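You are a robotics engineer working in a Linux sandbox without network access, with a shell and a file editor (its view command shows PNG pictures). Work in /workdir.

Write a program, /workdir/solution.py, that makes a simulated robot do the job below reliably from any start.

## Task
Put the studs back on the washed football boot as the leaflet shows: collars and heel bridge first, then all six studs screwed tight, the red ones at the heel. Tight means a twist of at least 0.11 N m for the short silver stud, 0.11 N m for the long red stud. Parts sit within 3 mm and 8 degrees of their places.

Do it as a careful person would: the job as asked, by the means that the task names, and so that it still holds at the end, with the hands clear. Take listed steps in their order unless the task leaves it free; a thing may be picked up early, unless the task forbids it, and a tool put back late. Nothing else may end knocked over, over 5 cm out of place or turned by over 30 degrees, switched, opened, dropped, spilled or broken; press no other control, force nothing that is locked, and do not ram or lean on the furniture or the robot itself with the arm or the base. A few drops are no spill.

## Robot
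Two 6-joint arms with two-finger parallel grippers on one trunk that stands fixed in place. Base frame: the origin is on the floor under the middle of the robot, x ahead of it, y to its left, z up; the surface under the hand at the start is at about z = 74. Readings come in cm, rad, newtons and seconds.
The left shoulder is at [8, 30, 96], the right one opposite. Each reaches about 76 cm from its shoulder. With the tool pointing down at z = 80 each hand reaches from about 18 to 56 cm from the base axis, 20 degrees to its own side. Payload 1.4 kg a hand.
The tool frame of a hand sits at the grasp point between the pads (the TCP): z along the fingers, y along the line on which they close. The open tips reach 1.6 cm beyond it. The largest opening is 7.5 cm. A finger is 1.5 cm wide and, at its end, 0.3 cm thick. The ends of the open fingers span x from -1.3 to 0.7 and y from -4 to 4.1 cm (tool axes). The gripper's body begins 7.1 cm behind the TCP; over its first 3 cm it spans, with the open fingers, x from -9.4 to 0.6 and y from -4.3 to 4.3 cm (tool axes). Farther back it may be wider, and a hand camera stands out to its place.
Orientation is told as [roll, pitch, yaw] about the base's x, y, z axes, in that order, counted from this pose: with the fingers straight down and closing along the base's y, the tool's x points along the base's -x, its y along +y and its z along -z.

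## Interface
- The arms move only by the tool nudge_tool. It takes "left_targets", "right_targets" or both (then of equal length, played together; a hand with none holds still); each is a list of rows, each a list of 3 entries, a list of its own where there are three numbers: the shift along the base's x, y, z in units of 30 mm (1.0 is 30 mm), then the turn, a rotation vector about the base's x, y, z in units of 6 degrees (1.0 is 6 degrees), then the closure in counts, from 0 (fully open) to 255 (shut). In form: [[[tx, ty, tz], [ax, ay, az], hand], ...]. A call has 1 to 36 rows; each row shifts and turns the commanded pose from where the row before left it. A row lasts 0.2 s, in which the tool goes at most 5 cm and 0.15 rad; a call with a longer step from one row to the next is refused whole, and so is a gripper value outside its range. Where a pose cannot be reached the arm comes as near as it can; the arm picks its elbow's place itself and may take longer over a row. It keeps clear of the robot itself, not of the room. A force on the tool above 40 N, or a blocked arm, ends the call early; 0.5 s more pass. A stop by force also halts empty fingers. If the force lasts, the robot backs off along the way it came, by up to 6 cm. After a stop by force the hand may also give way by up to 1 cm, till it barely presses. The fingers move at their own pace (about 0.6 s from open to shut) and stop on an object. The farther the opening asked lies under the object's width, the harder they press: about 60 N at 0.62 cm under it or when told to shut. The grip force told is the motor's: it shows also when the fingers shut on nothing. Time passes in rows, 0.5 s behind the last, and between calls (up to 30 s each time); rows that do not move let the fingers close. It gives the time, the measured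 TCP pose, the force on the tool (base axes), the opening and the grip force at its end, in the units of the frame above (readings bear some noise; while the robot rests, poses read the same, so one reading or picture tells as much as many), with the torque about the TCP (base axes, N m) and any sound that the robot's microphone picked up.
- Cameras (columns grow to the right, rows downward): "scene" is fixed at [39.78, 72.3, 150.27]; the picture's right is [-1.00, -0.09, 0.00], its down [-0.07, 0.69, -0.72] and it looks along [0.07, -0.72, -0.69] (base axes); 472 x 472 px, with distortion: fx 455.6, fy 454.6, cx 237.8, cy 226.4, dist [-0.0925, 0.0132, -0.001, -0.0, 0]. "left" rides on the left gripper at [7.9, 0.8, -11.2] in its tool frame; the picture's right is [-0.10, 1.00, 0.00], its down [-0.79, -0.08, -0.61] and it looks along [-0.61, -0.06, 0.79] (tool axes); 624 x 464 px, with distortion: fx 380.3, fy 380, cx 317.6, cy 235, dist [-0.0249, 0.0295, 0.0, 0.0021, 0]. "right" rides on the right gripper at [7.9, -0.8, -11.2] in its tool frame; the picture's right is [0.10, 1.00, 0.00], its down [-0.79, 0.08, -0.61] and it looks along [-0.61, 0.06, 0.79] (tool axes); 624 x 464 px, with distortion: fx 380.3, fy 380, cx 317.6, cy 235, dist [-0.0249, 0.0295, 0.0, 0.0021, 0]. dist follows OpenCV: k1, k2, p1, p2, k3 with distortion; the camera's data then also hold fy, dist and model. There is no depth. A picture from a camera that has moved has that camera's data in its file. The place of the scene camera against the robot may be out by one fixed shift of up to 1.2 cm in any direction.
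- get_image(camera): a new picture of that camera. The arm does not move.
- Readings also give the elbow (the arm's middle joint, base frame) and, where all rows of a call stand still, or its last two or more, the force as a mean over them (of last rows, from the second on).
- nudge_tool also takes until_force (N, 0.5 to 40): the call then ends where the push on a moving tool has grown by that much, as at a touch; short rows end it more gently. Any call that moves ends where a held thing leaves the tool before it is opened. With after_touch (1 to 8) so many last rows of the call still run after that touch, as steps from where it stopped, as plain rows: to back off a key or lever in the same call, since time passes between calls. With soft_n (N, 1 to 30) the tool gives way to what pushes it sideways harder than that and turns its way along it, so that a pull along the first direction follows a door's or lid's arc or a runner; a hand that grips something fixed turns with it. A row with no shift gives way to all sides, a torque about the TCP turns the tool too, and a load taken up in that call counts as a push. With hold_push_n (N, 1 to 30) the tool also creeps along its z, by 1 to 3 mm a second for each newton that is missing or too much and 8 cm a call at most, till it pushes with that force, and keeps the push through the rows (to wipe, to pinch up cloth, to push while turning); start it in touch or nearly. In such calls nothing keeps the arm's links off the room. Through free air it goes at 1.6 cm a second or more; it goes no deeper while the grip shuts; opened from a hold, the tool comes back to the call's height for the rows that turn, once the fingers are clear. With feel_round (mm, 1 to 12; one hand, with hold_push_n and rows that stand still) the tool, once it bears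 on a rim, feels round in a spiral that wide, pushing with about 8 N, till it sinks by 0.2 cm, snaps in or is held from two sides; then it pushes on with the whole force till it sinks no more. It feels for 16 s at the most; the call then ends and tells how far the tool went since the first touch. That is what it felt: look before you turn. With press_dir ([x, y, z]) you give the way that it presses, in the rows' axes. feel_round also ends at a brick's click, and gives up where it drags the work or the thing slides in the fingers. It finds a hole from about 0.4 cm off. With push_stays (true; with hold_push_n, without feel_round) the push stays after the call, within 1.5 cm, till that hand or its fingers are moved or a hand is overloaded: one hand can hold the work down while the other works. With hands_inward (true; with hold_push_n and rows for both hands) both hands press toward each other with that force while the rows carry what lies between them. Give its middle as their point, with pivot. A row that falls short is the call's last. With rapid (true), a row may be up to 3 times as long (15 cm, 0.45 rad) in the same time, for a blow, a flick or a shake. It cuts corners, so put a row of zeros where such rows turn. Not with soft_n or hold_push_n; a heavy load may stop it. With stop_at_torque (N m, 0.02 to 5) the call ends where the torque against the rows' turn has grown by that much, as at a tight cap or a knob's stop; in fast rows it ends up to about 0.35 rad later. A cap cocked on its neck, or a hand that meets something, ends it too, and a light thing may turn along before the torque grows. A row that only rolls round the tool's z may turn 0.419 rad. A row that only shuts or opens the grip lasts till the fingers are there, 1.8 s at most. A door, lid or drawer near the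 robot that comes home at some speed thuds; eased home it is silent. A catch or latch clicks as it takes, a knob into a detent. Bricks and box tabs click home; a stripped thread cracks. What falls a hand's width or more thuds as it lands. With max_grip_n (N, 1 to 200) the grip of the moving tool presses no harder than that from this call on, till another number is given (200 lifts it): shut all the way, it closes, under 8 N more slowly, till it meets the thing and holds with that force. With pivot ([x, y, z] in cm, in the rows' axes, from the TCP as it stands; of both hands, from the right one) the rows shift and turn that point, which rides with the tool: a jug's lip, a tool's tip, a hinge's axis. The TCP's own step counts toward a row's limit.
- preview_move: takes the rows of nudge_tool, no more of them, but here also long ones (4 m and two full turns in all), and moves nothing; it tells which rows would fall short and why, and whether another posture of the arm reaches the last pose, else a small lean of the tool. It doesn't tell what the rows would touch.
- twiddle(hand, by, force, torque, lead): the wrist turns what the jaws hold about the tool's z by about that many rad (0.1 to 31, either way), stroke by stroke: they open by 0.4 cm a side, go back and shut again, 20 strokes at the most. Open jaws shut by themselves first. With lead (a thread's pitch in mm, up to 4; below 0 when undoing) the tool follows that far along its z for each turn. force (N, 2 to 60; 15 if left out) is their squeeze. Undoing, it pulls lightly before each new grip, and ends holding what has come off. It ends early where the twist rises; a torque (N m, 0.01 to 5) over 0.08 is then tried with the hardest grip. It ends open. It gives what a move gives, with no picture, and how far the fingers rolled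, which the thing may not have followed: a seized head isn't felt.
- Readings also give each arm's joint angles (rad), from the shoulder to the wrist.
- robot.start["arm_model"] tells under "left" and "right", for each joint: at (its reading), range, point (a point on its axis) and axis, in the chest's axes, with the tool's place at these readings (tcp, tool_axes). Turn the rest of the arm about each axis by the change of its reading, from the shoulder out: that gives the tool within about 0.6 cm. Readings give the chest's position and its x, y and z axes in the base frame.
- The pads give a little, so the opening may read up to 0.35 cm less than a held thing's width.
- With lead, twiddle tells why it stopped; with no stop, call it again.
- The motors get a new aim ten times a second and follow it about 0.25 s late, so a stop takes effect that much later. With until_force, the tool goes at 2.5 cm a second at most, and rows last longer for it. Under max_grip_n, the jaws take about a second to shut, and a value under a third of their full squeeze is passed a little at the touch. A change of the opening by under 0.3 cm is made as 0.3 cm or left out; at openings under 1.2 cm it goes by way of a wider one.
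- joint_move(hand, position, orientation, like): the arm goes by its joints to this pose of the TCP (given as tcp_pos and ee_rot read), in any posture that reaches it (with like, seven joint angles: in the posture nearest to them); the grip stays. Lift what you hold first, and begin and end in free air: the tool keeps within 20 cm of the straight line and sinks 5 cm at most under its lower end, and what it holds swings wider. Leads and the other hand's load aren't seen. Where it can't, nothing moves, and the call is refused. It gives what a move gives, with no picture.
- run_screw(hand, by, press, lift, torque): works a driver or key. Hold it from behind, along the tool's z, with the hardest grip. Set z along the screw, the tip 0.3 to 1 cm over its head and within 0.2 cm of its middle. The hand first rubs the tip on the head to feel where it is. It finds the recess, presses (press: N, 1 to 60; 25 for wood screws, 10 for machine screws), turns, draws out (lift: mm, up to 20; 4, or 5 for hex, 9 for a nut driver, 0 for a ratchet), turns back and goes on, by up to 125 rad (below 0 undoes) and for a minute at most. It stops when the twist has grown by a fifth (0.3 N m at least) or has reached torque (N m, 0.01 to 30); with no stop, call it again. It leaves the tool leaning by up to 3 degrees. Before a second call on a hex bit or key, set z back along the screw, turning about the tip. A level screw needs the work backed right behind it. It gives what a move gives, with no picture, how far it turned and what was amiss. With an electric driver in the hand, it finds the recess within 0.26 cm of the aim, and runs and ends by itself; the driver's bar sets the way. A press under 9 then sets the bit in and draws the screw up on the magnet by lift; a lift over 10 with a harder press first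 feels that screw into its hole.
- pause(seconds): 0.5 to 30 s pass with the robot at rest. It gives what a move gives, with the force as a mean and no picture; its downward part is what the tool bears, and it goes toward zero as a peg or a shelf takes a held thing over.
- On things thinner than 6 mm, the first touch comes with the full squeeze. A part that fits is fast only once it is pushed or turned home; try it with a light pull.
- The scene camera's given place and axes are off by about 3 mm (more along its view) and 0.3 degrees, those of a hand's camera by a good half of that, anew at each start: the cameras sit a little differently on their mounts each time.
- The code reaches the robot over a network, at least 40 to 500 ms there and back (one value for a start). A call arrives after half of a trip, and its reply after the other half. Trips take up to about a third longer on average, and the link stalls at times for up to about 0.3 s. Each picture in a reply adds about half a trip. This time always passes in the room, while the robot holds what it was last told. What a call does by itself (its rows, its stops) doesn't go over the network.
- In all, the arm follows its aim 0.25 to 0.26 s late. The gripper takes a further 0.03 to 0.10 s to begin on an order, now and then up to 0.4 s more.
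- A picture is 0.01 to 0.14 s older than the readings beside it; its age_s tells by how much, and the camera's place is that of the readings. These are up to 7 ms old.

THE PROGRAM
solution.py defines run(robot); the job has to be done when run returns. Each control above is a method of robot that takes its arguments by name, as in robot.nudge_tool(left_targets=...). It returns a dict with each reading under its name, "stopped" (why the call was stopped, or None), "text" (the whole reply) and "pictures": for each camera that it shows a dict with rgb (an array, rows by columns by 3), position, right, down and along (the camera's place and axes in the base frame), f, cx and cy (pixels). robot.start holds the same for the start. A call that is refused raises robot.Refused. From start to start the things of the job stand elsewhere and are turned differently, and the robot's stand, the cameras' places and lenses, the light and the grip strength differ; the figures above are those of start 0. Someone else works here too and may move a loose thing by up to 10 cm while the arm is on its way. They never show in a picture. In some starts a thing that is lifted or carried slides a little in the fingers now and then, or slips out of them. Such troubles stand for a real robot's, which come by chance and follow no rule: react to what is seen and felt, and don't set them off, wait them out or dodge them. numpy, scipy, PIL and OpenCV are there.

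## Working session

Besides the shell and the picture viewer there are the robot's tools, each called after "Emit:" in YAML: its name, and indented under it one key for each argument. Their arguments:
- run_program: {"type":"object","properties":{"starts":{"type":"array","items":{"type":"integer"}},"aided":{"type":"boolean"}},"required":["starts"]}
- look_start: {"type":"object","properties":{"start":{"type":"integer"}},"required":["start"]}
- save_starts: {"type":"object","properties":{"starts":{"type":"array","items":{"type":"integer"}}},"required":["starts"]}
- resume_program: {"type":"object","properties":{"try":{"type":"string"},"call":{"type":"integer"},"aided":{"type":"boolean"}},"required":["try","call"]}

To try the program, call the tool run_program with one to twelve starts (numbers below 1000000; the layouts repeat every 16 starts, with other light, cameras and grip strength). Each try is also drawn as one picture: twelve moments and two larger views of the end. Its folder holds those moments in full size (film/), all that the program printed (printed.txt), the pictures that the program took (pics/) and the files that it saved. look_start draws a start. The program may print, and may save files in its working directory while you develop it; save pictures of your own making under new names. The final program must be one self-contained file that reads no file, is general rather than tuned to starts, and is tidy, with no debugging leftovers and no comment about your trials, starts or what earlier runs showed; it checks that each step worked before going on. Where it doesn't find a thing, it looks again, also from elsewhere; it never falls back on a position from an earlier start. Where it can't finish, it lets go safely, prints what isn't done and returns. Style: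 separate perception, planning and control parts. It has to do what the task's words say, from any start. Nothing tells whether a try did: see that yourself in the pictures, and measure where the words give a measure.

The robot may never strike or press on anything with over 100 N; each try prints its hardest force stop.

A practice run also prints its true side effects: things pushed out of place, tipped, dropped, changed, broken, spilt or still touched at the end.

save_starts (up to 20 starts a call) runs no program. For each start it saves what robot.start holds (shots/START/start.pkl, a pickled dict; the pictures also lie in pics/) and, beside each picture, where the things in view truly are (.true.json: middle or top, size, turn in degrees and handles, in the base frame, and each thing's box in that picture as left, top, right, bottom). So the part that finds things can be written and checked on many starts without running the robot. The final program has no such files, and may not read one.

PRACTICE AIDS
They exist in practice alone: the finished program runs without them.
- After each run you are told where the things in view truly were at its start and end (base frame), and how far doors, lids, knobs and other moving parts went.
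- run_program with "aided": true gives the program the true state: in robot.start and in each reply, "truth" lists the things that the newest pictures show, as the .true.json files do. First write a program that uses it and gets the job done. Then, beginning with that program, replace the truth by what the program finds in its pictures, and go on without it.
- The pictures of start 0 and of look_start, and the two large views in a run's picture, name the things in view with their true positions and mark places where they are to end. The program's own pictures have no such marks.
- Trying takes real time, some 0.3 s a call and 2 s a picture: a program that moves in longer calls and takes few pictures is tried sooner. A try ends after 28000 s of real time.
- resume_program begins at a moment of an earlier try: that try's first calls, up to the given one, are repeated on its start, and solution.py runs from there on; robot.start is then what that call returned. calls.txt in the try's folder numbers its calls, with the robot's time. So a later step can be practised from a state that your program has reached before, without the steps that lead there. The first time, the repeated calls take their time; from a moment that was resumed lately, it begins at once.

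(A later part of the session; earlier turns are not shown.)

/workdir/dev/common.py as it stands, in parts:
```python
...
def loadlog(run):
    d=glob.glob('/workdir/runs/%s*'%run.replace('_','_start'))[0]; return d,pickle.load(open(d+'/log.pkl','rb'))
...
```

```bash
cd /workdir; ls dev; cat dev/ed.py dev/build.sh dev/resume.sh dev/full.py dev/harness.py; cat dev/mm.py dev/steps.py dev/ck.py; ls runs | tail -20
```

```text
_r.py
ba1.py
ba2.py
base0.py
build.sh
ck.py
common.py
ed.py
full.py
geo.py
harness.py
kin.py
lib1.py
mfit.py
mm.py
mont.py
replay.py
res.py
resume.sh
sock0.py
steps.py
t1.py
t10.py
t11.py
t12.py
t13.py
t14.py
t15.py
t16.py
t17.py
t18.py
t19.py
t2.py
t20.py
t21.py
t22.py
t23.py
t24.py
t25.py
t26.py
t27.py
t28.py
t29.py
t3.py
t30.py
t31.py
t32.py
t33.py
t34.py
t4.py
t5.py
t6.py
t7.py
t8.py
t9.py
tips.py
tips2.py
x1.py
x2.py
x3.py
x4.py
x5.py
x6.py
x7.py
x8.py
def sub(f,a,b,count=1):
    import glob
    f=glob.glob('/workdir/src/%s*.py'%f)[0]; s=open(f).read()
    assert s.count(a)>=1,(f,a[:60]); assert count!=1 or s.count(a)==1,('many',f,a[:60])
    open(f,'w').write(s.replace(a,b))
def between(f,a,b,new):
    import glob
    f=glob.glob('/workdir/src/%s*.py'%f)[0]; s=open(f).read()
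    i=s.index(a); j=s.index(b,i) if b else len(s)
    open(f,'w').write(s[:i]+new+s[j:])
#!/bin/bash
cd /workdir; cat src/[a-y]_*.py dev/harness.py "dev/$1" > solution.py; python -c "import ast;ast.parse(open('/workdir/solution.py').read())"
#!/bin/bash
cd /workdir; (echo "RUN,CALL='$1',$2"; cat dev/${3:-res.py}) > dev/_r.py; dev/build.sh _r.py
def main(robot):
    trace(2); job=Job(robot)
    try: job.work()
    finally: checkpoint(job,'end')

# ---- development harness (not part of the final program) ----
import pickle as _pickle, traceback as _tb, sys as _sys, os as _os, time as _time
np.set_printoptions(precision=2, suppress=True, linewidth=200)
class Log:
    def __init__(s, robot):
        s.robot=robot; s.start=robot.start; s.Refused=robot.Refused; s.n=0; s.last=robot.start; s.npic=0
        s.log=[('start',{},s.strip(robot.start))]
    def strip(s,r):
        r=dict(r); r['pictures']={c:{k:v for k,v in p.items() if k!='rgb'} for c,p in (r.get('pictures') or {}).items()}; return r
    def __getattr__(s,name):
        f=getattr(s.robot,name)
        def call(**kw):
            r=f(**kw); s.log.append((name,kw,s.strip(r))); s.n+=1
            if 'left_tcp_pos' in r: s.last=r
            return r
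        return call
    def note(s,name,**kw): s.log.append((name,kw,None))
    def save(s): _pickle.dump(s.log,open('log.pkl','wb'))
_R=None
_T=None
def say(*a):
    global _T
    _T=_T or open('trace.txt','w')
    print(_R.n if _R else '-',*a,file=_T,flush=True)
def show(arm,tag=''):
    h=arm.hand; e=arm.aim.twist_to(h.reading)
    say(tag,arm.side[0],'p',h.pose.p,'lag',e[:3],'F',h.force,'w',h.width)
def run(robot):
    global _R
    _R=robot=Log(robot)
    try: main(robot)
    except Exception: _tb.print_exc(file=_sys.stdout)
    finally: robot.save(); say('END calls',robot.n); print('END calls',robot.n,'time',robot.last['time_s'],'cpu %.0f'%_time.process_time())
_NM={'collar':'collar','bridge':'bridge','red stud':'red','silver stud':'silver'}
def truth(name,near):
    for n,kw,r in _R.log[::-1]:
        if r and r.get('truth'):
            T=[t for t in r['truth'] if name in t['name'] and level_gap(t['centre'],near)<3]
            if T: t=min(T,key=lambda t:level_gap(t['centre'],near)); return (t['centre'],t['yaw'],t['tilt'])
class _Pick(_pickle.Pickler):
    def persistent_id(s,o):
        if isinstance(o,Log): return 'robot'
        if isinstance(o,type) and globals().get(o.__name__) is o: return 'g:'+o.__name__
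        return _NAMES.get(id(o))
class _Unpick(_pickle.Unpickler):
    def persistent_load(s,k): return s.robot if k=='robot' else _OBJS[k] if k in _OBJS else globals().get(k[2:],SILVER_HEAD)
_OBJS={'o:'+k:v for k,v in list(globals().items()) if isinstance(v,Shape)}; _OBJS.update({'a:'+k:v for k,v in ARMS.items()}); _NAMES={id(v):k for k,v in _OBJS.items()}
def checkpoint(state,tag=''):
    with open('ck_%d.pkl'%_R.n,'wb') as f: _Pick(f).dump(state)
    say('CHECKPOINT',tag,'t=%.0f'%_R.last['time_s'])
def restore(robot,run,n):
    run=run.replace('_','_start') if 'start' not in run else run
    import glob
    with open(glob.glob('/workdir/runs/%s*/ck_%d.pkl'%(run,n))[0],'rb') as f:
        u=_Unpick(f); u.robot=robot; robot.n=n; return u.load()
def _wrap(cls,name,before=None,after=None):
    f=getattr(cls,name)
    def g(*a,**k):
        if before: before(*a,**k)
        r=f(*a,**k)
        if after: after(r,*a,**k)
        return r
    setattr(cls,name,g)
def _tool(p): return '%s y%.0f t%.0f'%(p.p,(bearing(p.R[:,1])-np.pi/2)/DEG,np.arctan2(-p.R[2,0],-p.R[2,2])/DEG)
def _draw(v,things,tag):
    im=np.clip(v.picture.rgb,0,255).astype(np.uint8).copy()
    for t in things:
        for part in t.parts:
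            if part[0].hue or isinstance(t,Part):
                o=v.outline(t,part)
                if o:
                    for u in o.pixels: im[int(round(u[1])),int(round(u[0]))]=(0,255,255)
    cv2.imwrite('fit_%04d.jpg'%_R.n,im[::-1,::-1,::-1] if v.camera.holder else im[...,::-1],[cv2.IMWRITE_JPEG_QUALITY,92])
_W=[]
def trace(level=1):
    _wrap(Job,'do',before=lambda j,step:checkpoint(j,str(step)))
    _wrap(Job,'choose',after=lambda r,*a:r and say('choose %.2f'%r.score,r.arm.side,r.part.kind,r.part.pose.p,'grip',_tool(r.part.pose@r.grip.tool),'to',r.goal.p))
    _wrap(Mishap,'__init__',before=lambda m,*a:say('MISHAP',*a,' '.join(_W[-20:]),_W.clear() or ''))
    _wrap(Room,'study',after=lambda r,room,v:say('study',room.boot and room.boot.pose.p,'leaf %.2f'%room.leaflet_score,room.block and room.block.pose.p,[(p.kind[:3],*np.round(p.pose.p[:2]).astype(int).tolist()) for p in room.parts if p.holder is not room.boot]))
    _wrap(Arm,'lower',after=lambda r,arm,pose,*a,**k:show(arm,'lowered %s'%(np.array([arm.ahead,np.cross(UP,arm.ahead),UP])@(arm.hand.pose.p-pose.p))))
    _wrap(Fitter,'take',after=lambda r,f,arm,part,grip:say('took',arm.hand.width,part.local.p-grip.tool.inverse().p))
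    _wrap(Planner,'sweep',after=lambda r,p,arm,*a:say('sweep',arm.side,'%.2f'%r[0],r[1] and np.degrees(r[1:])))
    _wrap(Wrench,'tighten',before=lambda w:_W.clear(),after=lambda r,w:say('tight',truth(_NM[w.part.kind],w.part.pose.p),'strokes',sum(x[0]=='|' for x in _W),' '.join(x.split()[1][1:] for x in _W if x[0]=='|'),'::',' '.join(_W[-22:]),_W.clear() or ''))
    _wrap(Wrench,'grip',after=lambda r,w:_W.append('|%d z%+.1f %.2f'%(_R.n,w.arm.hand.pose.p[2]-w.at(w.first).p[2],w.arm.hand.width)))
    _wrap(Wrench,'arc',after=lambda r,w,*a:w.arm.closure==255 and _W.append('%.2f'%w.arm.hand.width))
    _wrap(Fitter,'start_stud',after=lambda r,f,arm,part,socket:say('started',truth(_NM[part.kind],part.pose.p)))
    _wrap(Fitter,'seat',after=lambda r,f,arm,part,place:say('seated',part.pose.p,truth(_NM[part.kind],part.pose.p)))
    _wrap(View,'fit',after=lambda r,v,*t:_draw(v,t,''))
    _wrap(Room,'refit',after=lambda r,room,v,part,*a:(not part.holder and 'stud' in part.kind and _draw(v,[part],''),say(' refit',r,part.kind,part.pose.p,'h%.0f'%(bearing(part.pose.R[:,1])/DEG-90))))
    if level>1:
        _wrap(View,'fit',after=lambda r,v,*t:say(' fit',' | '.join(' '.join('%s%.2f'%(getattr(k,'kind',k.parts[0][0].hue)[:2],x) for x in xs) for k,xs in r.items() if xs)))
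        _wrap(View,'agreement',after=lambda r,v,t:say(' agree %.2f'%r))
        _wrap(Planner,'route',after=lambda r,p,arm,goal,s:say(' route',arm.side[0],r and len(r),_tool(goal)))
        _wrap(Arm,'shut',after=lambda r,arm,f:(f!=SCREW_FORCE or not 1.2<r<1.6) and show(arm,' shut'))
        _wrap(Arm,'play',after=lambda r,arm,*a,**k:(r or 'out of reach' in _R.last['text']) and show(arm,' STOP '+(r or 'out of reach')[:70]))
import sys,glob,os,numpy as np,cv2
# usage: mm.py cols scale run:n[,n|a-b] ...   (env CROP)
cols,scale=int(sys.argv[1]),float(sys.argv[2]); ims=[]
for arg in sys.argv[3:]:
    run,ns=arg.split(':'); d=(glob.glob('/workdir/runs/%s'%run.replace('_','_start')) or glob.glob('/workdir/runs/%s*'%run))[0]; files=sorted(glob.glob(d+'/fit_*.jpg'))
    for a in ns.split(','):
        lo,hi=(map(int,a.split('-')) if '-' in a else (int(a),int(a)))
        for f in files:
            if lo<=int(f[-8:-4])<=hi:
                im=cv2.imread(f)
                if os.environ.get('CROP'): x0,y0,x1,y1=map(int,os.environ['CROP'].split(',')); im=im[y0:y1,x0:x1]
                im=cv2.resize(im,None,fx=scale,fy=scale,interpolation=cv2.INTER_AREA if scale<1 else cv2.INTER_CUBIC); cv2.putText(im,run[4:]+':'+str(int(f[-8:-4])),(4,18),0,.55,(0,255,255),2); ims.append(im)
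h=max(i.shape[0] for i in ims);w=max(i.shape[1] for i in ims); M=np.zeros(((len(ims)+cols-1)//cols*h,cols*w,3),np.uint8)
for k,i in enumerate(ims): M[k//cols*h:k//cols*h+i.shape[0],k%cols*w:k%cols*w+i.shape[1]]=i
cv2.imwrite('/workdir/pics/m.png',M)
from common import *
d,log=loadlog(sys.argv[1]); lo,hi=map(int,sys.argv[2].split('-')); aim={s:reading_pose(log[0][2],s) for s in SIDES}; prev=dict(aim)
for n,(name,kw,r) in enumerate(log):
    if name!='nudge_tool':
        if lo<=n<=hi: print(n,name,[(t['name'].split()[-1],t['centre'],t['yaw'],t['tilt']) for t in (r or {}).get('truth') or [] if len(sys.argv)>3 and sys.argv[3] in t['name'] and t['centre'][2]>80])
        continue
    s='left' if 'left_targets' in kw else 'right'; a0=aim[s]
    for row in kw[s+'_targets']: aim[s]=aim[s].twisted(np.r_[np.array(row[0])*3,np.array(row[1])*6*DEG])
    p=reading_pose(r,s); Z=rot_z(-(bearing(p.R[:,1])-np.pi/2))
    if lo<=n<=hi: print(n,s[0],len(kw[s+'_targets']),'cmd',Z@(aim[s].p-a0.p),'moved',Z@(p.p-prev[s].p),'lag',Z@(p.p-aim[s].p),'rotlag',np.round(Z@aim[s].twist_to(p)[3:]/DEG,1),'F',np.round(Z@np.array(r[s+'_force']),1),'w',r[s+'_gripper_width'],r['stopped'] or '')
    prev[s]=p
    if r['stopped']: aim[s]=p
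from common import *
import re
exec(open('/workdir/dev/harness.py').read())
class Dummy: n=0
def load(run,n): return restore(Dummy(),run,n)
def base(run):
    d,log=loadlog(run); return int(re.findall(r'END calls (\d+)',open(d+'/printed.txt').read())[-1])-(sum(r is not None for _,_,r in log)-1)
def picat(run,n):
    b=base(run)
    for c,p,l,k in runpics(run):
        if k+b==n: return c,withrgb(p)
tool_=_tool
022_start4
023_start4
024_start4
025_start101
025_start102
025_start103
025_start96
025_start98
025_start99
026_start1
026_start14
026_start17
026_start21
026_start30
027_start101
027_start102
027_start104
027_start110
027_start97
027_start98
```

```bash
cd /workdir; sed -n '/^18[0-9] CHECK/,$p' runs/027_start102/trace.txt | cut -c1-200 | awk '$1>=205' | head -90; cd dev; python steps.py 027_102 226-284 bridge | cut -c1-220
```

```text
205 study [38.21 40.   89.2 ] leaf 0.98 [61.28 15.61 74.  ] [('sil', 56, 16), ('sil', 58, 12), ('sil', 60, 18), ('sil', 62, 13), ('red', 65, 19), ('red', 66, 15)]
205  route r 1 [ 47.26 -11.36  90.94] y23 t10
207 study [38.21 40.   89.2 ] leaf 0.98 [61.28 15.61 74.  ] [('sil', 56, 16), ('sil', 58, 12), ('sil', 60, 18), ('sil', 62, 13), ('red', 65, 19), ('red', 66, 15)]
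207  route r 1 [45.95  2.92 89.28] y39 t20
209  fit wo1.00
209 study [38.2  39.99 89.2 ] leaf 0.98 [61.27 15.6  74.  ] [('sil', 56, 16), ('sil', 58, 12), ('sil', 60, 18), ('sil', 62, 13), ('red', 65, 19), ('red', 66, 15)]
209  route r 1 [ 17.47 -46.38 100.  ] y-55 t4
210  route l 1 [22.06 26.93 92.11] y-8 t-0
212  fit 
212 study [38.2  39.99 89.2 ] leaf 0.98 [61.27 15.6  74.  ] [('sil', 56, 16), ('sil', 58, 12), ('sil', 60, 18), ('sil', 62, 13), ('red', 65, 19), ('red', 66, 15)]
212  route l 1 [25.8  27.53 93.98] y-5 t20
214  fit br1.00 br1.00 | co1.00 | co1.00 | co1.00 | co1.00
214  fit wo0.97
214 study [38.18 40.01 89.23] leaf 0.98 [61.22 15.58 74.  ] [('sil', 56, 16), ('sil', 58, 12), ('sil', 60, 18), ('sil', 62, 13), ('red', 65, 19), ('red', 66, 15)]
214  route l 1 [55.52 -1.56 84.73] y-32 t40
216  fit 
216 study [38.18 40.01 89.23] leaf 0.98 [61.22 15.58 74.  ] [('sil', 56, 16), ('sil', 58, 12), ('sil', 60, 18), ('sil', 62, 13), ('red', 65, 19), ('red', 66, 15)]
216  route l 1 [56.16 12.47 87.24] y-18 t30
218  fit 
218  fit wo1.00
218 study [38.16 40.06 89.23] leaf 0.98 [61.16 15.59 74.  ] [('sil', 56, 16), ('sil', 58, 12), ('sil', 60, 18), ('sil', 62, 13), ('red', 65, 19), ('red', 66, 15)]
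218  route l 2 [23.47 41.54 92.11] y36 t-0
221  fit co1.00
221 study [38.12 40.05 89.23] leaf 0.98 [61.13 15.58 74.  ] [('sil', 56, 16), ('sil', 58, 12), ('sil', 60, 18), ('sil', 62, 13), ('red', 65, 19), ('red', 66, 15), ('bri', 30, 46)]
221 choose 0.20 left bridge [30.46 46.22 74.  ] grip [30.72 45.63 75.89] y-246 t33 to [38.12 40.05 89.23]
221  route l 1 [24.07 41.06 91.74] y34 t10
223  fit br1.00 br1.00 br0.76
223  refit True bridge [30.4  46.24 74.  ] h-246
223 choose 0.22 left bridge [30.4  46.24 74.  ] grip [30.66 45.65 75.89] y-246 t33 to [38.12 40.04 89.24]
223  route l 2 [30.13 46.83 79.39] y-66 t33
226  fit br0.90 br0.96
226  refit True bridge [30.34 46.19 74.  ] h-246
233  fit br0.75 br0.69
233  refit True bridge [30.34 46.2  74.  ] h-246
236  shut l p [30.04 46.69 75.77] lag [ 0.09  0.16 -0.16] F [0.6 0.8 0.3] w 1.29
237 took 1.29 [ 0.    0.   -0.14]
237  route l 2 [37.73 39.65 94.49] y45 t33
240  fit br0.96 | co1.00
240  agree 0.20
240  fit 
242  fit br0.89 | co1.00
242  agree 0.23
242  fit br0.50
247 lowered [ 0.13 -0.05  1.38] l p [38.47 40.29 91.94] lag [0.02 0.01 2.09] F [-2.6 -2.2 12.9] w 1.29
248 lowered [ 0.19 -0.07  1.41] l p [38.52 40.32 91.97] lag [0.07 0.04 2.13] F [-1.6 -0.6 12.5] w 1.29
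249  fit br0.41 | co1.00
249  agree 0.61
256 lowered [ 0.37 -0.07  1.34] l p [38.4  40.21 91.89] lag [1.59 1.16 2.43] F [-0.1 -0.4 13.2] w 1.29
257 lowered [ 0.4  -0.06  1.35] l p [38.41 40.24 91.9 ] lag [1.6  1.18 2.45] F [ 1.6  1.  11.9] w 1.29
258  fit co1.00
258  agree 0.57
265 lowered [-0.03 -0.02  1.37] l p [38.5  40.38 91.92] lag [ 0.14 -0.05  2.88] F [-3.9 -1.5 16.7] w 1.29
266 lowered [-0.05 -0.03  1.37] l p [38.5  40.36 91.91] lag [ 0.14 -0.07  2.88] F [-2.9 -2.2 16.2] w 1.29
267  fit br0.81 | co1.00
267  agree 0.25
267  fit br0.64 br0.37
274 lowered [ 0.62 -0.32  1.55] l p [38.76 40.46 91.49] lag [3.23 1.76 5.22] F [ 0.8  1.1 27.8] w 1.29
275 lowered [ 0.53 -0.33  1.45] l p [38.7  40.39 91.38] lag [3.17 1.68 5.14] F [ 4.3  2.8 29. ] w 1.29
276  fit 
276  agree 0.29
276  fit br0.72
283 lowered [0.37 0.03 1.43] l p [38.84 40.34 91.06] lag [2.99 3.27 6.12] F [ 2.7  6.3 33.9] w 1.33
284  STOP stopped in row 14 (left hand): the force on the tool passed its limit  l p [38.44 40.13 91.17] lag [0. 0. 0.] F [-0.4 -0.1  1.9] w 1.33
284 MISHAP the left arm stopped: stopped in row 14 (left hand): the force on the tool passed its limit at 40 N (the readings are from after the stop); the commanded pose is now the measured one  
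285 MISHAP the place for the bridge is out of reach  
286 MISHAP the place for the bridge is out of reach  
287 MISHAP the place for the bridge is out of reach  
288 MISHAP the place for the bridge is out of reach  
289 MISHAP the place for the bridge is out of reach  
290 MISHAP the place for the bridge is out of reach  
291 MISHAP the place for the bridge is out of reach  
291 CHECKPOINT end t=434
291 END calls 291
226 get_image []
227 l 1 cmd [ 0.38 -0.19 -1.44] moved [ 0.32  0.13 -0.94] lag [-0.34  0.33  0.4 ] rotlag [0.2 0.2 0.2] F [-2.8 -1.3  3.5] w 2.83 
228 l 1 cmd [ 0.12 -0.35 -0.47] moved [ 0.17  0.15 -0.16] lag [-0.29  0.83  0.71] rotlag [ 1.4 -0.6  0.8] F [-3.   0.5  5.1] w 2.85 
229 l 1 cmd [-0.17 -0.36 -0.22] moved [-0.13 -0.15 -0.21] lag [-0.26  1.04  0.73] rotlag [ 1.9 -0.8  0.8] F [-0.6  0.2  4.6] w 2.86 
230 l 1 cmd [-0.05 -0.25 -0.08] moved [-0.06 -0.52 -0.42] lag [-0.27  0.78  0.39] rotlag [ 1.7 -0.4  0.6] F [-0.5 -1.7  1.5] w 2.86 
231 l 1 cmd [ 0.    0.16 -1.  ] moved [ 0.21 -0.46 -1.47] lag [-0.06  0.15 -0.09] rotlag [ 0.1 -0.1  0.3] F [-0.5 -0.2  2.3] w 2.86 
232 l 1 cmd [-0.07  0.65  0.49] moved [-0.16  0.62  0.42] lag [-0.16  0.13 -0.15] rotlag [-0.3  0.  -0.2] F [ 0.  -1.3 -0.5] w 2.86 
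233 get_image []
234 l 1 cmd [ 0.03  0.01 -0.57] moved [-0.08  0.09 -0.46] lag [-0.27  0.21 -0.04] rotlag [-0.   0.2  0.2] F [ 0.2 -0.9  2.5] w 2.86 
235 l 1 cmd [-0.03 -0.12 -0.06] moved [ 0.02 -0.05 -0.07] lag [-0.22  0.28 -0.05] rotlag [-0.1  0.3 -0.1] F [0.4 0.7 1.9] w 2.86 
236 l 1 cmd [0. 0. 0.] moved [ 0.12 -0.13 -0.11] lag [-0.1   0.15 -0.16] rotlag [-0.2  0.3  0. ] F [-0.4  0.9  0.3] w 1.29 
237 l 5 cmd [0.  0.  2.5] moved [ 0.02 -0.25  2.14] lag [-0.08 -0.09 -0.52] rotlag [-0.6  0.4  0.1] F [-1.   0.  -2.9] w 1.29 
238 l 18 cmd [ 7.8   5.41 22.35] moved [ 7.95  5.39 22.43] lag [ 0.08  0.08 -0.44] rotlag [-0.3  0.5 -0.4] F [ 1.3 -0.2 -1.3] w 1.29 
239 l 6 cmd [ -7.11 -15.22  -7.02] moved [ -7.08 -15.21  -6.8 ] lag [ 0.12  0.09 -0.22] rotlag [-0.1  0.7 -0.3] F [ 4.1 -1.2  2.4] w 1.29 
240 get_image [('bridge', [37.4, 40.3, 92.9], -45.0, 1)]
241 l 2 cmd [-0.08 -0.25 -1.92] moved [-0.07 -0.21 -1.73] lag [ 0.13  0.13 -0.04] rotlag [-0.3  0.2 -0.1] F [-3.1  2.6 -0.8] w 1.29 
242 get_image [('bridge', [37.6, 40.1, 91.3], -45.0, 1)]
243 l 2 cmd [ 0.91  0.12 -1.08] moved [ 0.58  0.09 -0.57] lag [-0.2   0.1   0.48] rotlag [-0.2 -0.1 -0.1] F [-6.7  4.2  2.3] w 1.29 
244 l 1 cmd [ 0.19  0.07 -0.35] moved [0.16 0.04 0.2 ] lag [-0.23  0.07  1.03] rotlag [-0.7 -0.2 -0.5] F [-6.5  1.8  4.2] w 1.29 
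245 l 1 cmd [-0.01  0.01 -0.33] moved [ 0.05 -0.01  0.04] lag [-0.17  0.05  1.39] rotlag [-0.6 -0.5 -0.4] F [-4.3  2.4  7.1] w 1.29 
246 l 1 cmd [-0.05  0.02 -0.34] moved [0.04 0.01 0.02] lag [-0.07  0.04  1.75] rotlag [-1.  -1.1 -0.7] F [-2.3  0.1  9.3] w 1.29 
247 l 1 cmd [-0.09  0.01 -0.35] moved [-0.   -0.04 -0.01] lag [ 0.02 -0.01  2.09] rotlag [-1.2 -1.6 -0.6] F [-3.4  0.4 12.9] w 1.29 
248 l 14 cmd [0. 0. 0.] moved [ 0.06 -0.02  0.04] lag [ 0.07 -0.03  2.13] rotlag [-1.1 -0.9 -0.5] F [-1.5  0.8 12.5] w 1.29 
249 get_image [('bridge', [37.9, 40.4, 90.7], -45.0, 18)]
250 l 1 cmd [0.05 0.04 1.49] moved [-0.02  0.04  0.07] lag [ 0.   -0.03  0.71] rotlag [-1.  -0.8 -0.3] F [-4.6  2.7  2.1] w 1.29 
251 l 1 cmd [0.  0.  0.8] moved [-0.   -0.04  0.42] lag [ 0.   -0.07  0.33] rotlag [-0.8 -0.4 -0.4] F [-4.2  2.  -0.7] w 1.29 
252 l 1 cmd [-0.68 -0.02 -1.07] moved [-0.09 -0.09 -0.47] lag [ 0.59 -0.15  0.93] rotlag [-1.3 -1.3 -0.2] F [0.1 1.2 6.1] w 1.29 
253 l 1 cmd [-0.57  0.07 -0.6 ] moved [-0.08 -0.02 -0.06] lag [ 1.08 -0.23  1.47] rotlag [-1.5 -2.6 -0.2] F [ 2.3 -0.5  9.1] w 1.29 
254 l 1 cmd [-0.34  0.06 -0.38] moved [-0.    0.05 -0.03] lag [ 1.42 -0.25  1.82] rotlag [-1.7 -3.9  0.2] F [ 2.4 -1.  10.3] w 1.29 
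255 l 1 cmd [-0.33  0.03 -0.37] moved [-0.08 -0.07 -0.06] lag [ 1.67 -0.34  2.13] rotlag [-1.9 -4.8  0.3] F [ 3.5 -0.3 11.8] w 1.29 
256 l 1 cmd [-0.27  0.08 -0.32] moved [-0.01  0.03 -0.02] lag [ 1.93 -0.39  2.43] rotlag [-2.1 -5.8  0.3] F [-0.4 -0.2 13.2] w 1.29 
257 l 14 cmd [0. 0. 0.] moved [0.02 0.01 0.02] lag [ 1.95 -0.37  2.45] rotlag [-1.7 -5.4  0. ] F [ 1.8 -0.5 11.9] w 1.29 
258 get_image [('bridge', [37.9, 40.4, 90.6], -44.0, 16)]
259 l 1 cmd [ 1.34 -0.25  1.72] moved [0.22 0.06 0.25] lag [ 0.83 -0.07  0.99] rotlag [-0.6 -2.7  0. ] F [-2.5  0.5  4. ] w 1.29 
260 l 1 cmd [0.  0.  0.8] moved [-0.22  0.05  0.28] lag [ 0.61 -0.02  0.47] rotlag [-0.6 -1.9  0. ] F [-3.3  1.7  0.2] w 1.29 
261 l 1 cmd [ 0.25  0.11 -0.92] moved [ 0.06  0.03 -0.22] lag [ 0.42 -0.09  1.17] rotlag [-0.8 -1.4 -0.2] F [-0.4 -1.   7.3] w 1.29 
262 l 1 cmd [ 0.2   0.06 -0.7 ] moved [ 0.04  0.04 -0.06] lag [ 0.26 -0.11  1.81] rotlag [-0.9 -1.1 -0.4] F [ 0.4 -0.6 12.5] w 1.29 
263 l 1 cmd [ 0.11  0.01 -0.45] moved [-0.01  0.   -0.08] lag [ 0.14 -0.12  2.19] rotlag [-1.3 -1.5 -0.5] F [-2.4  1.2 14.6] w 1.29 
264 l 1 cmd [ 0.13  0.01 -0.41] moved [ 0.04  0.02 -0.02] lag [ 0.04 -0.12  2.58] rotlag [-1.5 -1.5 -0.5] F [-1.8  0.4 14.5] w 1.29 
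265 l 1 cmd [ 0.1  -0.   -0.39] moved [ 0.12 -0.03 -0.09] lag [ 0.06 -0.14  2.88] rotlag [-1.7 -1.8 -0.6] F [-3.7  1.8 16.7] w 1.29 
266 l 14 cmd [0. 0. 0.] moved [-0.01 -0.01  0.  ] lag [ 0.04 -0.15  2.88] rotlag [-1.7 -1.7 -0.6] F [-3.6  0.6 16.2] w 1.29 
267 get_image [('bridge', [37.9, 40.4, 90.6], -45.0, 17)]
268 l 1 cmd [ 0.03 -0.05  2.01] moved [-0.   -0.04  0.12] lag [ 0.01 -0.14  0.99] rotlag [-1.3 -0.9 -0.5] F [-4.5  2.   2.9] w 1.29 
269 l 1 cmd [0.  0.  0.8] moved [0.   0.03 0.16] lag [ 0.01 -0.11  0.35] rotlag [-0.9 -0.5 -0.5] F [-4.2  1.6 -0.6] w 1.29 
270 l 2 cmd [-0.42  0.23 -1.4 ] moved [ 0.45 -0.03  0.17] lag [ 0.89 -0.36  1.93] rotlag [-1.8 -3.2  0.2] F [-3.7  2.3  8.6] w 1.29 
271 l 2 cmd [-0.97  0.15 -1.42] moved [ 0.06 -0.06  0.03] lag [ 1.91 -0.56  3.37] rotlag [-2.8 -6.8 -0. ] F [-1.5  1.  15.9] w 1.29 
272 l 1 cmd [-0.75  0.09 -0.98] moved [-0.07 -0.13 -0.09] lag [ 2.59 -0.76  4.27] rotlag [-3.4 -9.1 -0.1] F [ 0.1  0.9 20.2] w 1.29 
273 l 1 cmd [-0.68  0.2  -0.9 ] moved [-0.15  0.1  -0.36] lag [ 3.12 -0.88  4.81] rotlag [ -4.1 -10.4   0.3] F [ 1.9 -0.5 26.5] w 1.29 
274 l 1 cmd [-0.5   0.27 -0.62] moved [-0.11  0.03 -0.21] lag [ 3.51 -1.1   5.22] rotlag [ -4.7 -11.5   0.3] F [ 1.3  0.2 27.8] w 1.29 
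275 l 14 cmd [0. 0. 0.] moved [-0.1  -0.01 -0.08] lag [ 3.42 -1.1   5.14] rotlag [ -4.6 -10.6   0.1] F [ 5.  -1.1 29. ] w 1.29 
276 get_image [('bridge', [38.0, 40.6, 90.7], -46.0, 19)]
277 l 2 cmd [ 2.38 -0.74  3.59] moved [ 0.42 -0.07  0.85] lag [ 1.47 -0.43  2.4 ] rotlag [-2.2 -5.4  0.1] F [-0.9  0.9 12.5] w 1.29 
278 l 1 cmd [0.  0.  0.8] moved [ 0.01 -0.05  0.05] lag [ 1.47 -0.48  1.65] rotlag [-2.1 -5.3  0.1] F [-2.7  2.   6.2] w 1.29 
279 l 2 cmd [-0.86 -0.17 -1.63] moved [ 0.03 -0.06 -0.05] lag [ 2.36 -0.36  3.23] rotlag [-2.7 -8.2 -0.1] F [ 2.4  0.5 15.6] w 1.29 
280 l 2 cmd [-0.89 -0.12 -1.55] moved [-0.14  0.03 -0.18] lag [ 3.1  -0.22  4.61] rotlag [ -3.2 -10.6   0. ] F [ 3.1  0.9 24.7] w 1.29 
281 l 1 cmd [-0.55 -0.16 -0.95] moved [ 0.04 -0.01 -0.36] lag [ 3.69 -0.07  5.19] rotlag [ -3.3 -12.2  -0. ] F [ 7.6  0.1 30.5] w 1.29 
282 l 1 cmd [-0.57 -0.16 -0.69] moved [-0.03 -0.03 -0.05] lag [4.23 0.06 5.83] rotlag [ -3.5 -13.7  -0.1] F [ 7.3  3.  32.1] w 1.29 
283 l 1 cmd [-0.55 -0.14 -0.65] moved [-0.35 -0.08 -0.36] lag [4.43 0.14 6.12] rotlag [ -3.3 -13.9  -0.2] F [ 6.4  2.5 33.9] w 1.33 
284 l 14 cmd [0. 0. 0.] moved [-0.44  0.11  0.14] lag [3.98 0.26 6.26] rotlag [ -2.9 -12.7  -0.2] F [-0.4  0.2  1.9] w 1.33 stopped in row 14 (left hand): the force on the tool passed its limit at 40 N (the readings are 
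```

```bash
cd /workdir/dev; CROP=150,60,480,400 python mm.py 3 1.5 027_102:233,240,242,249,267,276; python - <<'E'
from common import *
d,log=loadlog('027_102')
for n in (223,226,233,240,242,249):
    print(n,[(t['name'],t['centre'],t['yaw'],t['tilt']) for t in log[n][2]['truth'] if 'bridge' in t['name'] or 'boot' in t['name']])
print([t for t in log[0][2]['truth'] if 'boot' in t['name']])
E
```

```text
223 [('white heel bridge', [29.9, 46.2, 74.5], -156.0, 0)]
226 [('white heel bridge', [29.9, 46.2, 74.5], -156.0, 0)]
233 [('white heel bridge', [29.9, 46.2, 74.5], -156.0, 0)]
240 [('white heel bridge', [37.4, 40.3, 92.9], -45.0, 1)]
242 [('white heel bridge', [37.6, 40.1, 91.3], -45.0, 1)]
249 [('white heel bridge', [37.9, 40.4, 90.7], -45.0, 18)]
[]
```

View /workdir/pics/m.png

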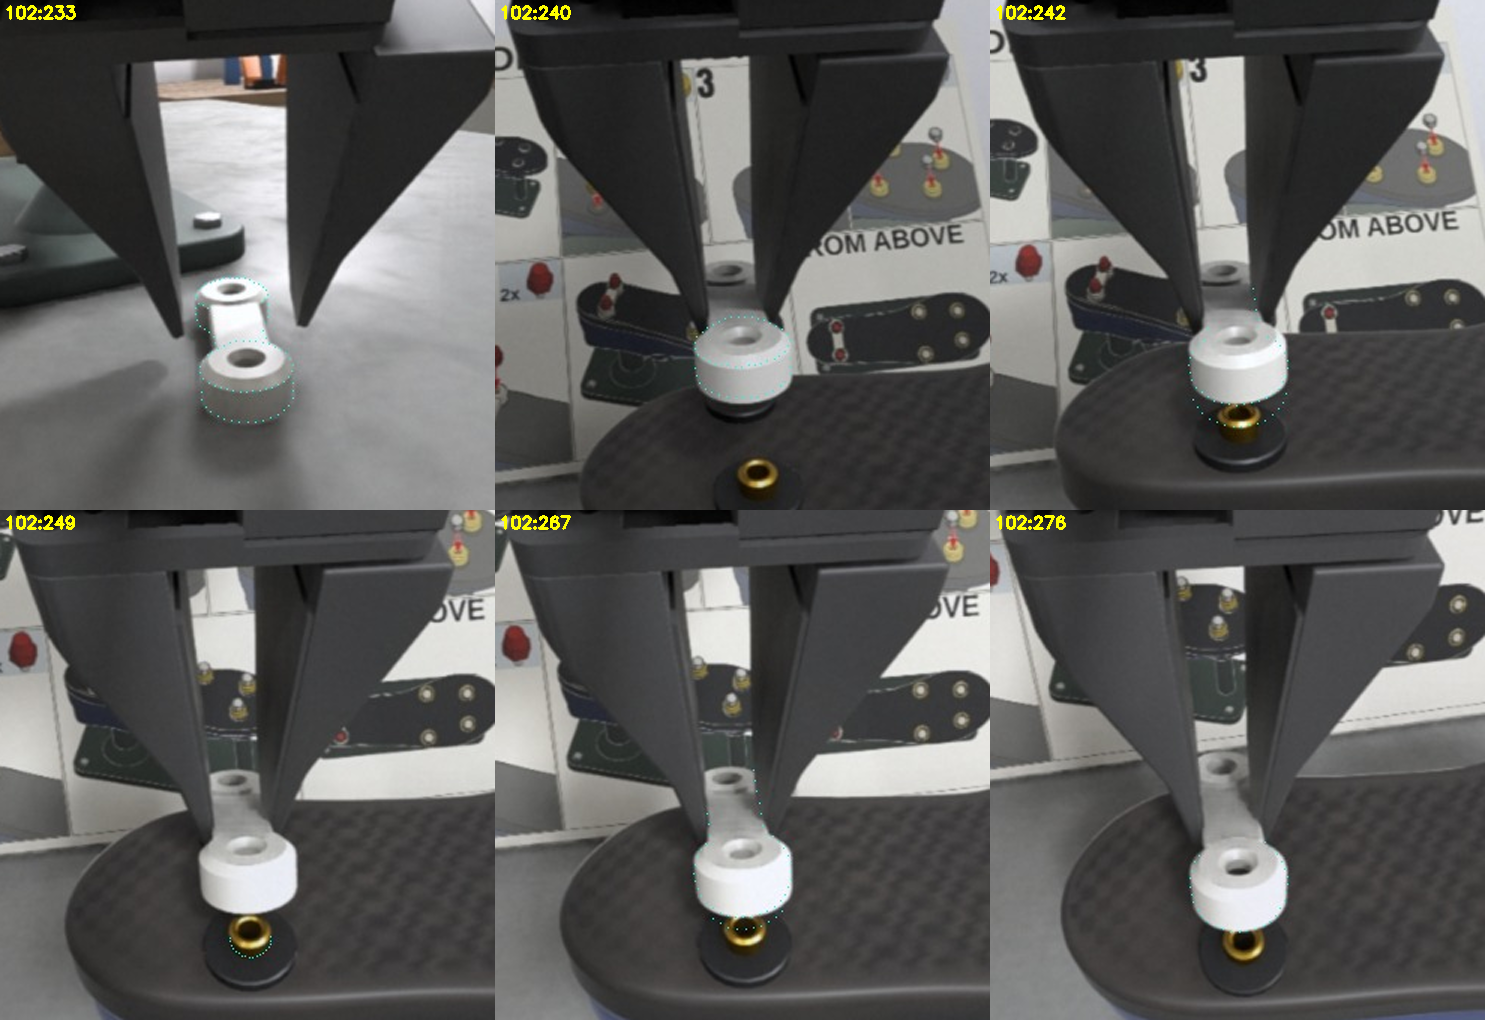

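```bash
cd /workdir; for r in runs/025_* runs/026_* runs/027_*; do echo "== $r"; grep -h "agree\|MISHAP\|STOP" $r/trace.txt | awk '/agree/{ if ($3<0.6) printf "%s:%s ", $1,$3; next} {print "\n" substr($0,1,150)}'; echo; done 2>&1 | grep -v '^$' | head -90
```

```text
== runs/025_start101
grep: runs/025_start101/trace.txt: No such file or directory
== runs/025_start102
grep: runs/025_start102/trace.txt: No such file or directory
== runs/025_start103
grep: runs/025_start103/trace.txt: No such file or directory
== runs/025_start96
grep: runs/025_start96/trace.txt: No such file or directory
== runs/025_start98
grep: runs/025_start98/trace.txt: No such file or directory
== runs/025_start99
grep: runs/025_start99/trace.txt: No such file or directory
== runs/026_start1
== runs/026_start14
== runs/026_start17
== runs/026_start21
== runs/026_start30
== runs/027_start101
25 MISHAP the collar is not where it was  
33 MISHAP the collar is not where it was  
41 MISHAP the collar is not where it was  
49 MISHAP the collar is not where it was  
== runs/027_start102
34:0.50 36:0.50 152:0.31 240:0.20 242:0.23 258:0.57 267:0.25 276:0.29 
284  STOP stopped in row 14 (left hand): the force on the tool passed its limit  l p [38.44 40.13 91.17] lag [0. 0. 0.] F [-0.4 -0.1  1.9] w 1.33
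284 MISHAP the left arm stopped: stopped in row 14 (left hand): the force on the tool passed its limit at 40 N (the readings are from after the stop);
285 MISHAP the place for the bridge is out of reach  
286 MISHAP the place for the bridge is out of reach  
287 MISHAP the place for the bridge is out of reach  
288 MISHAP the place for the bridge is out of reach  
289 MISHAP the place for the bridge is out of reach  
290 MISHAP the place for the bridge is out of reach  
291 MISHAP the place for the bridge is out of reach  
== runs/027_start104
52:0.36 168:0.55 
207  STOP stopped in row 4 (left hand): the held thing left the tool; the comman l p [65.39 24.25 85.19] lag [0. 0. 0.] F [ 0.9 -0.1  0.3] w 0.0
208 MISHAP the left hand is empty  
226:0.07 229:0.33 252:0.56 831:0.42 834:0.46 
== runs/027_start110
39:0.44 42:0.37 99:0.50 127:0.44 130:0.48 139:0.48 158:0.45 160:0.45 
175 MISHAP the bridge is not where it was  
219:0.28 221:0.54 229:0.57 242:0.50 251:0.50 263:0.46 272:0.46 284:0.46 293:0.46 
295 MISHAP the bridge does not go home  
299:0.46 301:0.46 
743  STOP stopped in row 3 (right hand): the held thing left the tool; the comma r p [46.59  3.54 93.14] lag [0. 0. 0.] F [0.3 0.8 1.1] w 0.0
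744 MISHAP the right hand is empty 1.29 |716 z-0.1 1.28 1.28 |720 z-0.1 1.28 1.28 |724 z+0.1 1.28 1.29 |728 z-0.0 1.29 1.29 1.29 1.29 1.29 1.29 1.29 |
753  STOP stopped in row 3 (right hand): the held thing left the tool; the comma r p [47.17  2.36 93.04] lag [0. 0. 0.] F [0.5 0.4 0.3] w 0.0
754 MISHAP the right hand is empty |751 z+0.4 1.30 1.27 
856 MISHAP the silver stud does not stand in its socket |835 z-0.2 1.31 1.31 
860  STOP out of reach l p [25.18 27.98 91.06] lag [0. 0. 0.] F [1.3 2.3 2.3] w 7.47
== runs/027_start97
85:0.43 88:0.46 98:0.39 157:0.54 
173 MISHAP the bridge is not where it was  
197:0.23 200:0.23 208:0.26 224:0.20 
265  STOP stopped in row 1 (left hand): the force on the tool passed its limit a l p [53.58  2.36 92.38] lag [0. 0. 0.] F [-17.4   7.9  -1.1] w 3.04
265 MISHAP the left arm stopped: stopped in row 1 (left hand): the force on the tool passed its limit at 40 N (the readings are from after the stop); 
358 MISHAP the silver stud does not go home  
465 MISHAP the silver stud does not go home  
672  STOP stopped in row 3 (left hand): the held thing left the tool; the comman l p [50.65  3.27 93.19] lag [0. 0. 0.] F [-0.3  0.7 -2.5] w 0.06
673 MISHAP the left hand is empty |626 z+0.2 1.27 1.30 |633 z+0.2 1.30 1.30 |639 z+0.2 1.27 1.30 |645 z-0.1 1.27 1.30 |652 z+0.1 1.30 1.30 |658 z+0.1 
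871  STOP stopped in row 2 (right hand): the force on the tool passed its limit  r p [48.34 -4.82 79.06] lag [0. 0. 0.] F [ 1.7  0.  -0.3] w 3.13
871 MISHAP the right arm stopped: stopped in row 2 (right hand): the force on the tool passed its limit at 41 N (the readings are from after the stop)
886  STOP stopped in row 1 (right hand): the force on the tool passed its limit  r p [47.8  -5.45 78.76] lag [0. 0. 0.] F [-0.2 -1.9  0.8] w 3.1
886 MISHAP the right arm stopped: stopped in row 1 (right hand): the force on the tool passed its limit at 43 N (the readings are from after the stop)
901  STOP stopped in row 2 (right hand): the force on the tool passed its limit  r p [49.95 -4.58 79.51] lag [0. 0. 0.] F [ 2.9 -3.3  4.6] w 3.1
901 MISHAP the right arm stopped: stopped in row 2 (right hand): the force on the tool passed its limit at 44 N (the readings are from after the stop)
908  STOP stopped in row 2 (right hand): the force on the tool passed its limit  r p [48.94 -7.06 78.8 ] lag [0. 0. 0.] F [0.4 0.2 0.5] w 3.1
908 MISHAP the right arm stopped: stopped in row 2 (right hand): the force on the tool passed its limit at 40 N (the readings are from after the stop)
== runs/027_start98
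38:0.58 65:0.33 97:0.22 
120 MISHAP the collar is not where it was  
138:0.37 141:0.41 200:0.05 
277 MISHAP the bridge does not go home  
282:0.25 310:0.37 
598  STOP stopped in row 3 (right hand): the held thing left the tool; the comma r p [51.46 -0.16 92.83] lag [0. 0. 0.] F [-0.5  0.8  0.5] w 0.0
599 MISHAP the right hand is empty |573 z-0.0 1.29 1.29 1.29 1.29 1.29 1.29 1.29 |582 z-0.1 1.29 1.29 1.29 1.29 1.29 1.29 1.29 |592 z-0.2 1.29 1.29 1.
609  STOP stopped in row 3 (right hand): the held thing left the tool; the comma r p [51.41 -1.26 93.06] lag [0. 0. 0.] F [-1.2 -0.7  0.4] w 0.0
610 MISHAP the right hand is empty |606 z+0.4 1.47 1.29 1.32 
755  STOP stopped in row 3 (right hand): the held thing left the tool; the comma r p [48.58 -6.79 92.55] lag [0. 0. 0.] F [-0.1  0.8 -0.2] w 0.09
756 MISHAP the right hand is empty 1.29 |731 z-0.0 1.29 1.29 1.29 1.29 1.29 1.29 1.29 |740 z-0.1 1.29 1.29 1.29 1.29 1.29 1.32 1.32 |750 z-0.1 1.32 1.
917:0.22 1069:0.57 
1192  STOP stopped in row 3 (left hand): the held thing left the tool; the comman l p [47.65 11.39 92.85] lag [0. 0. 0.] F [-0.4 -0.4 -0.8] w 0.0
1193 MISHAP the left hand is empty |1167 z-0.0 1.29 1.29 1.29 1.29 1.29 1.29 1.29 |1176 z-0.0 1.29 1.29 1.29 1.29 1.29 1.29 1.29 |1186 z+0.0 1.29 1.32
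```

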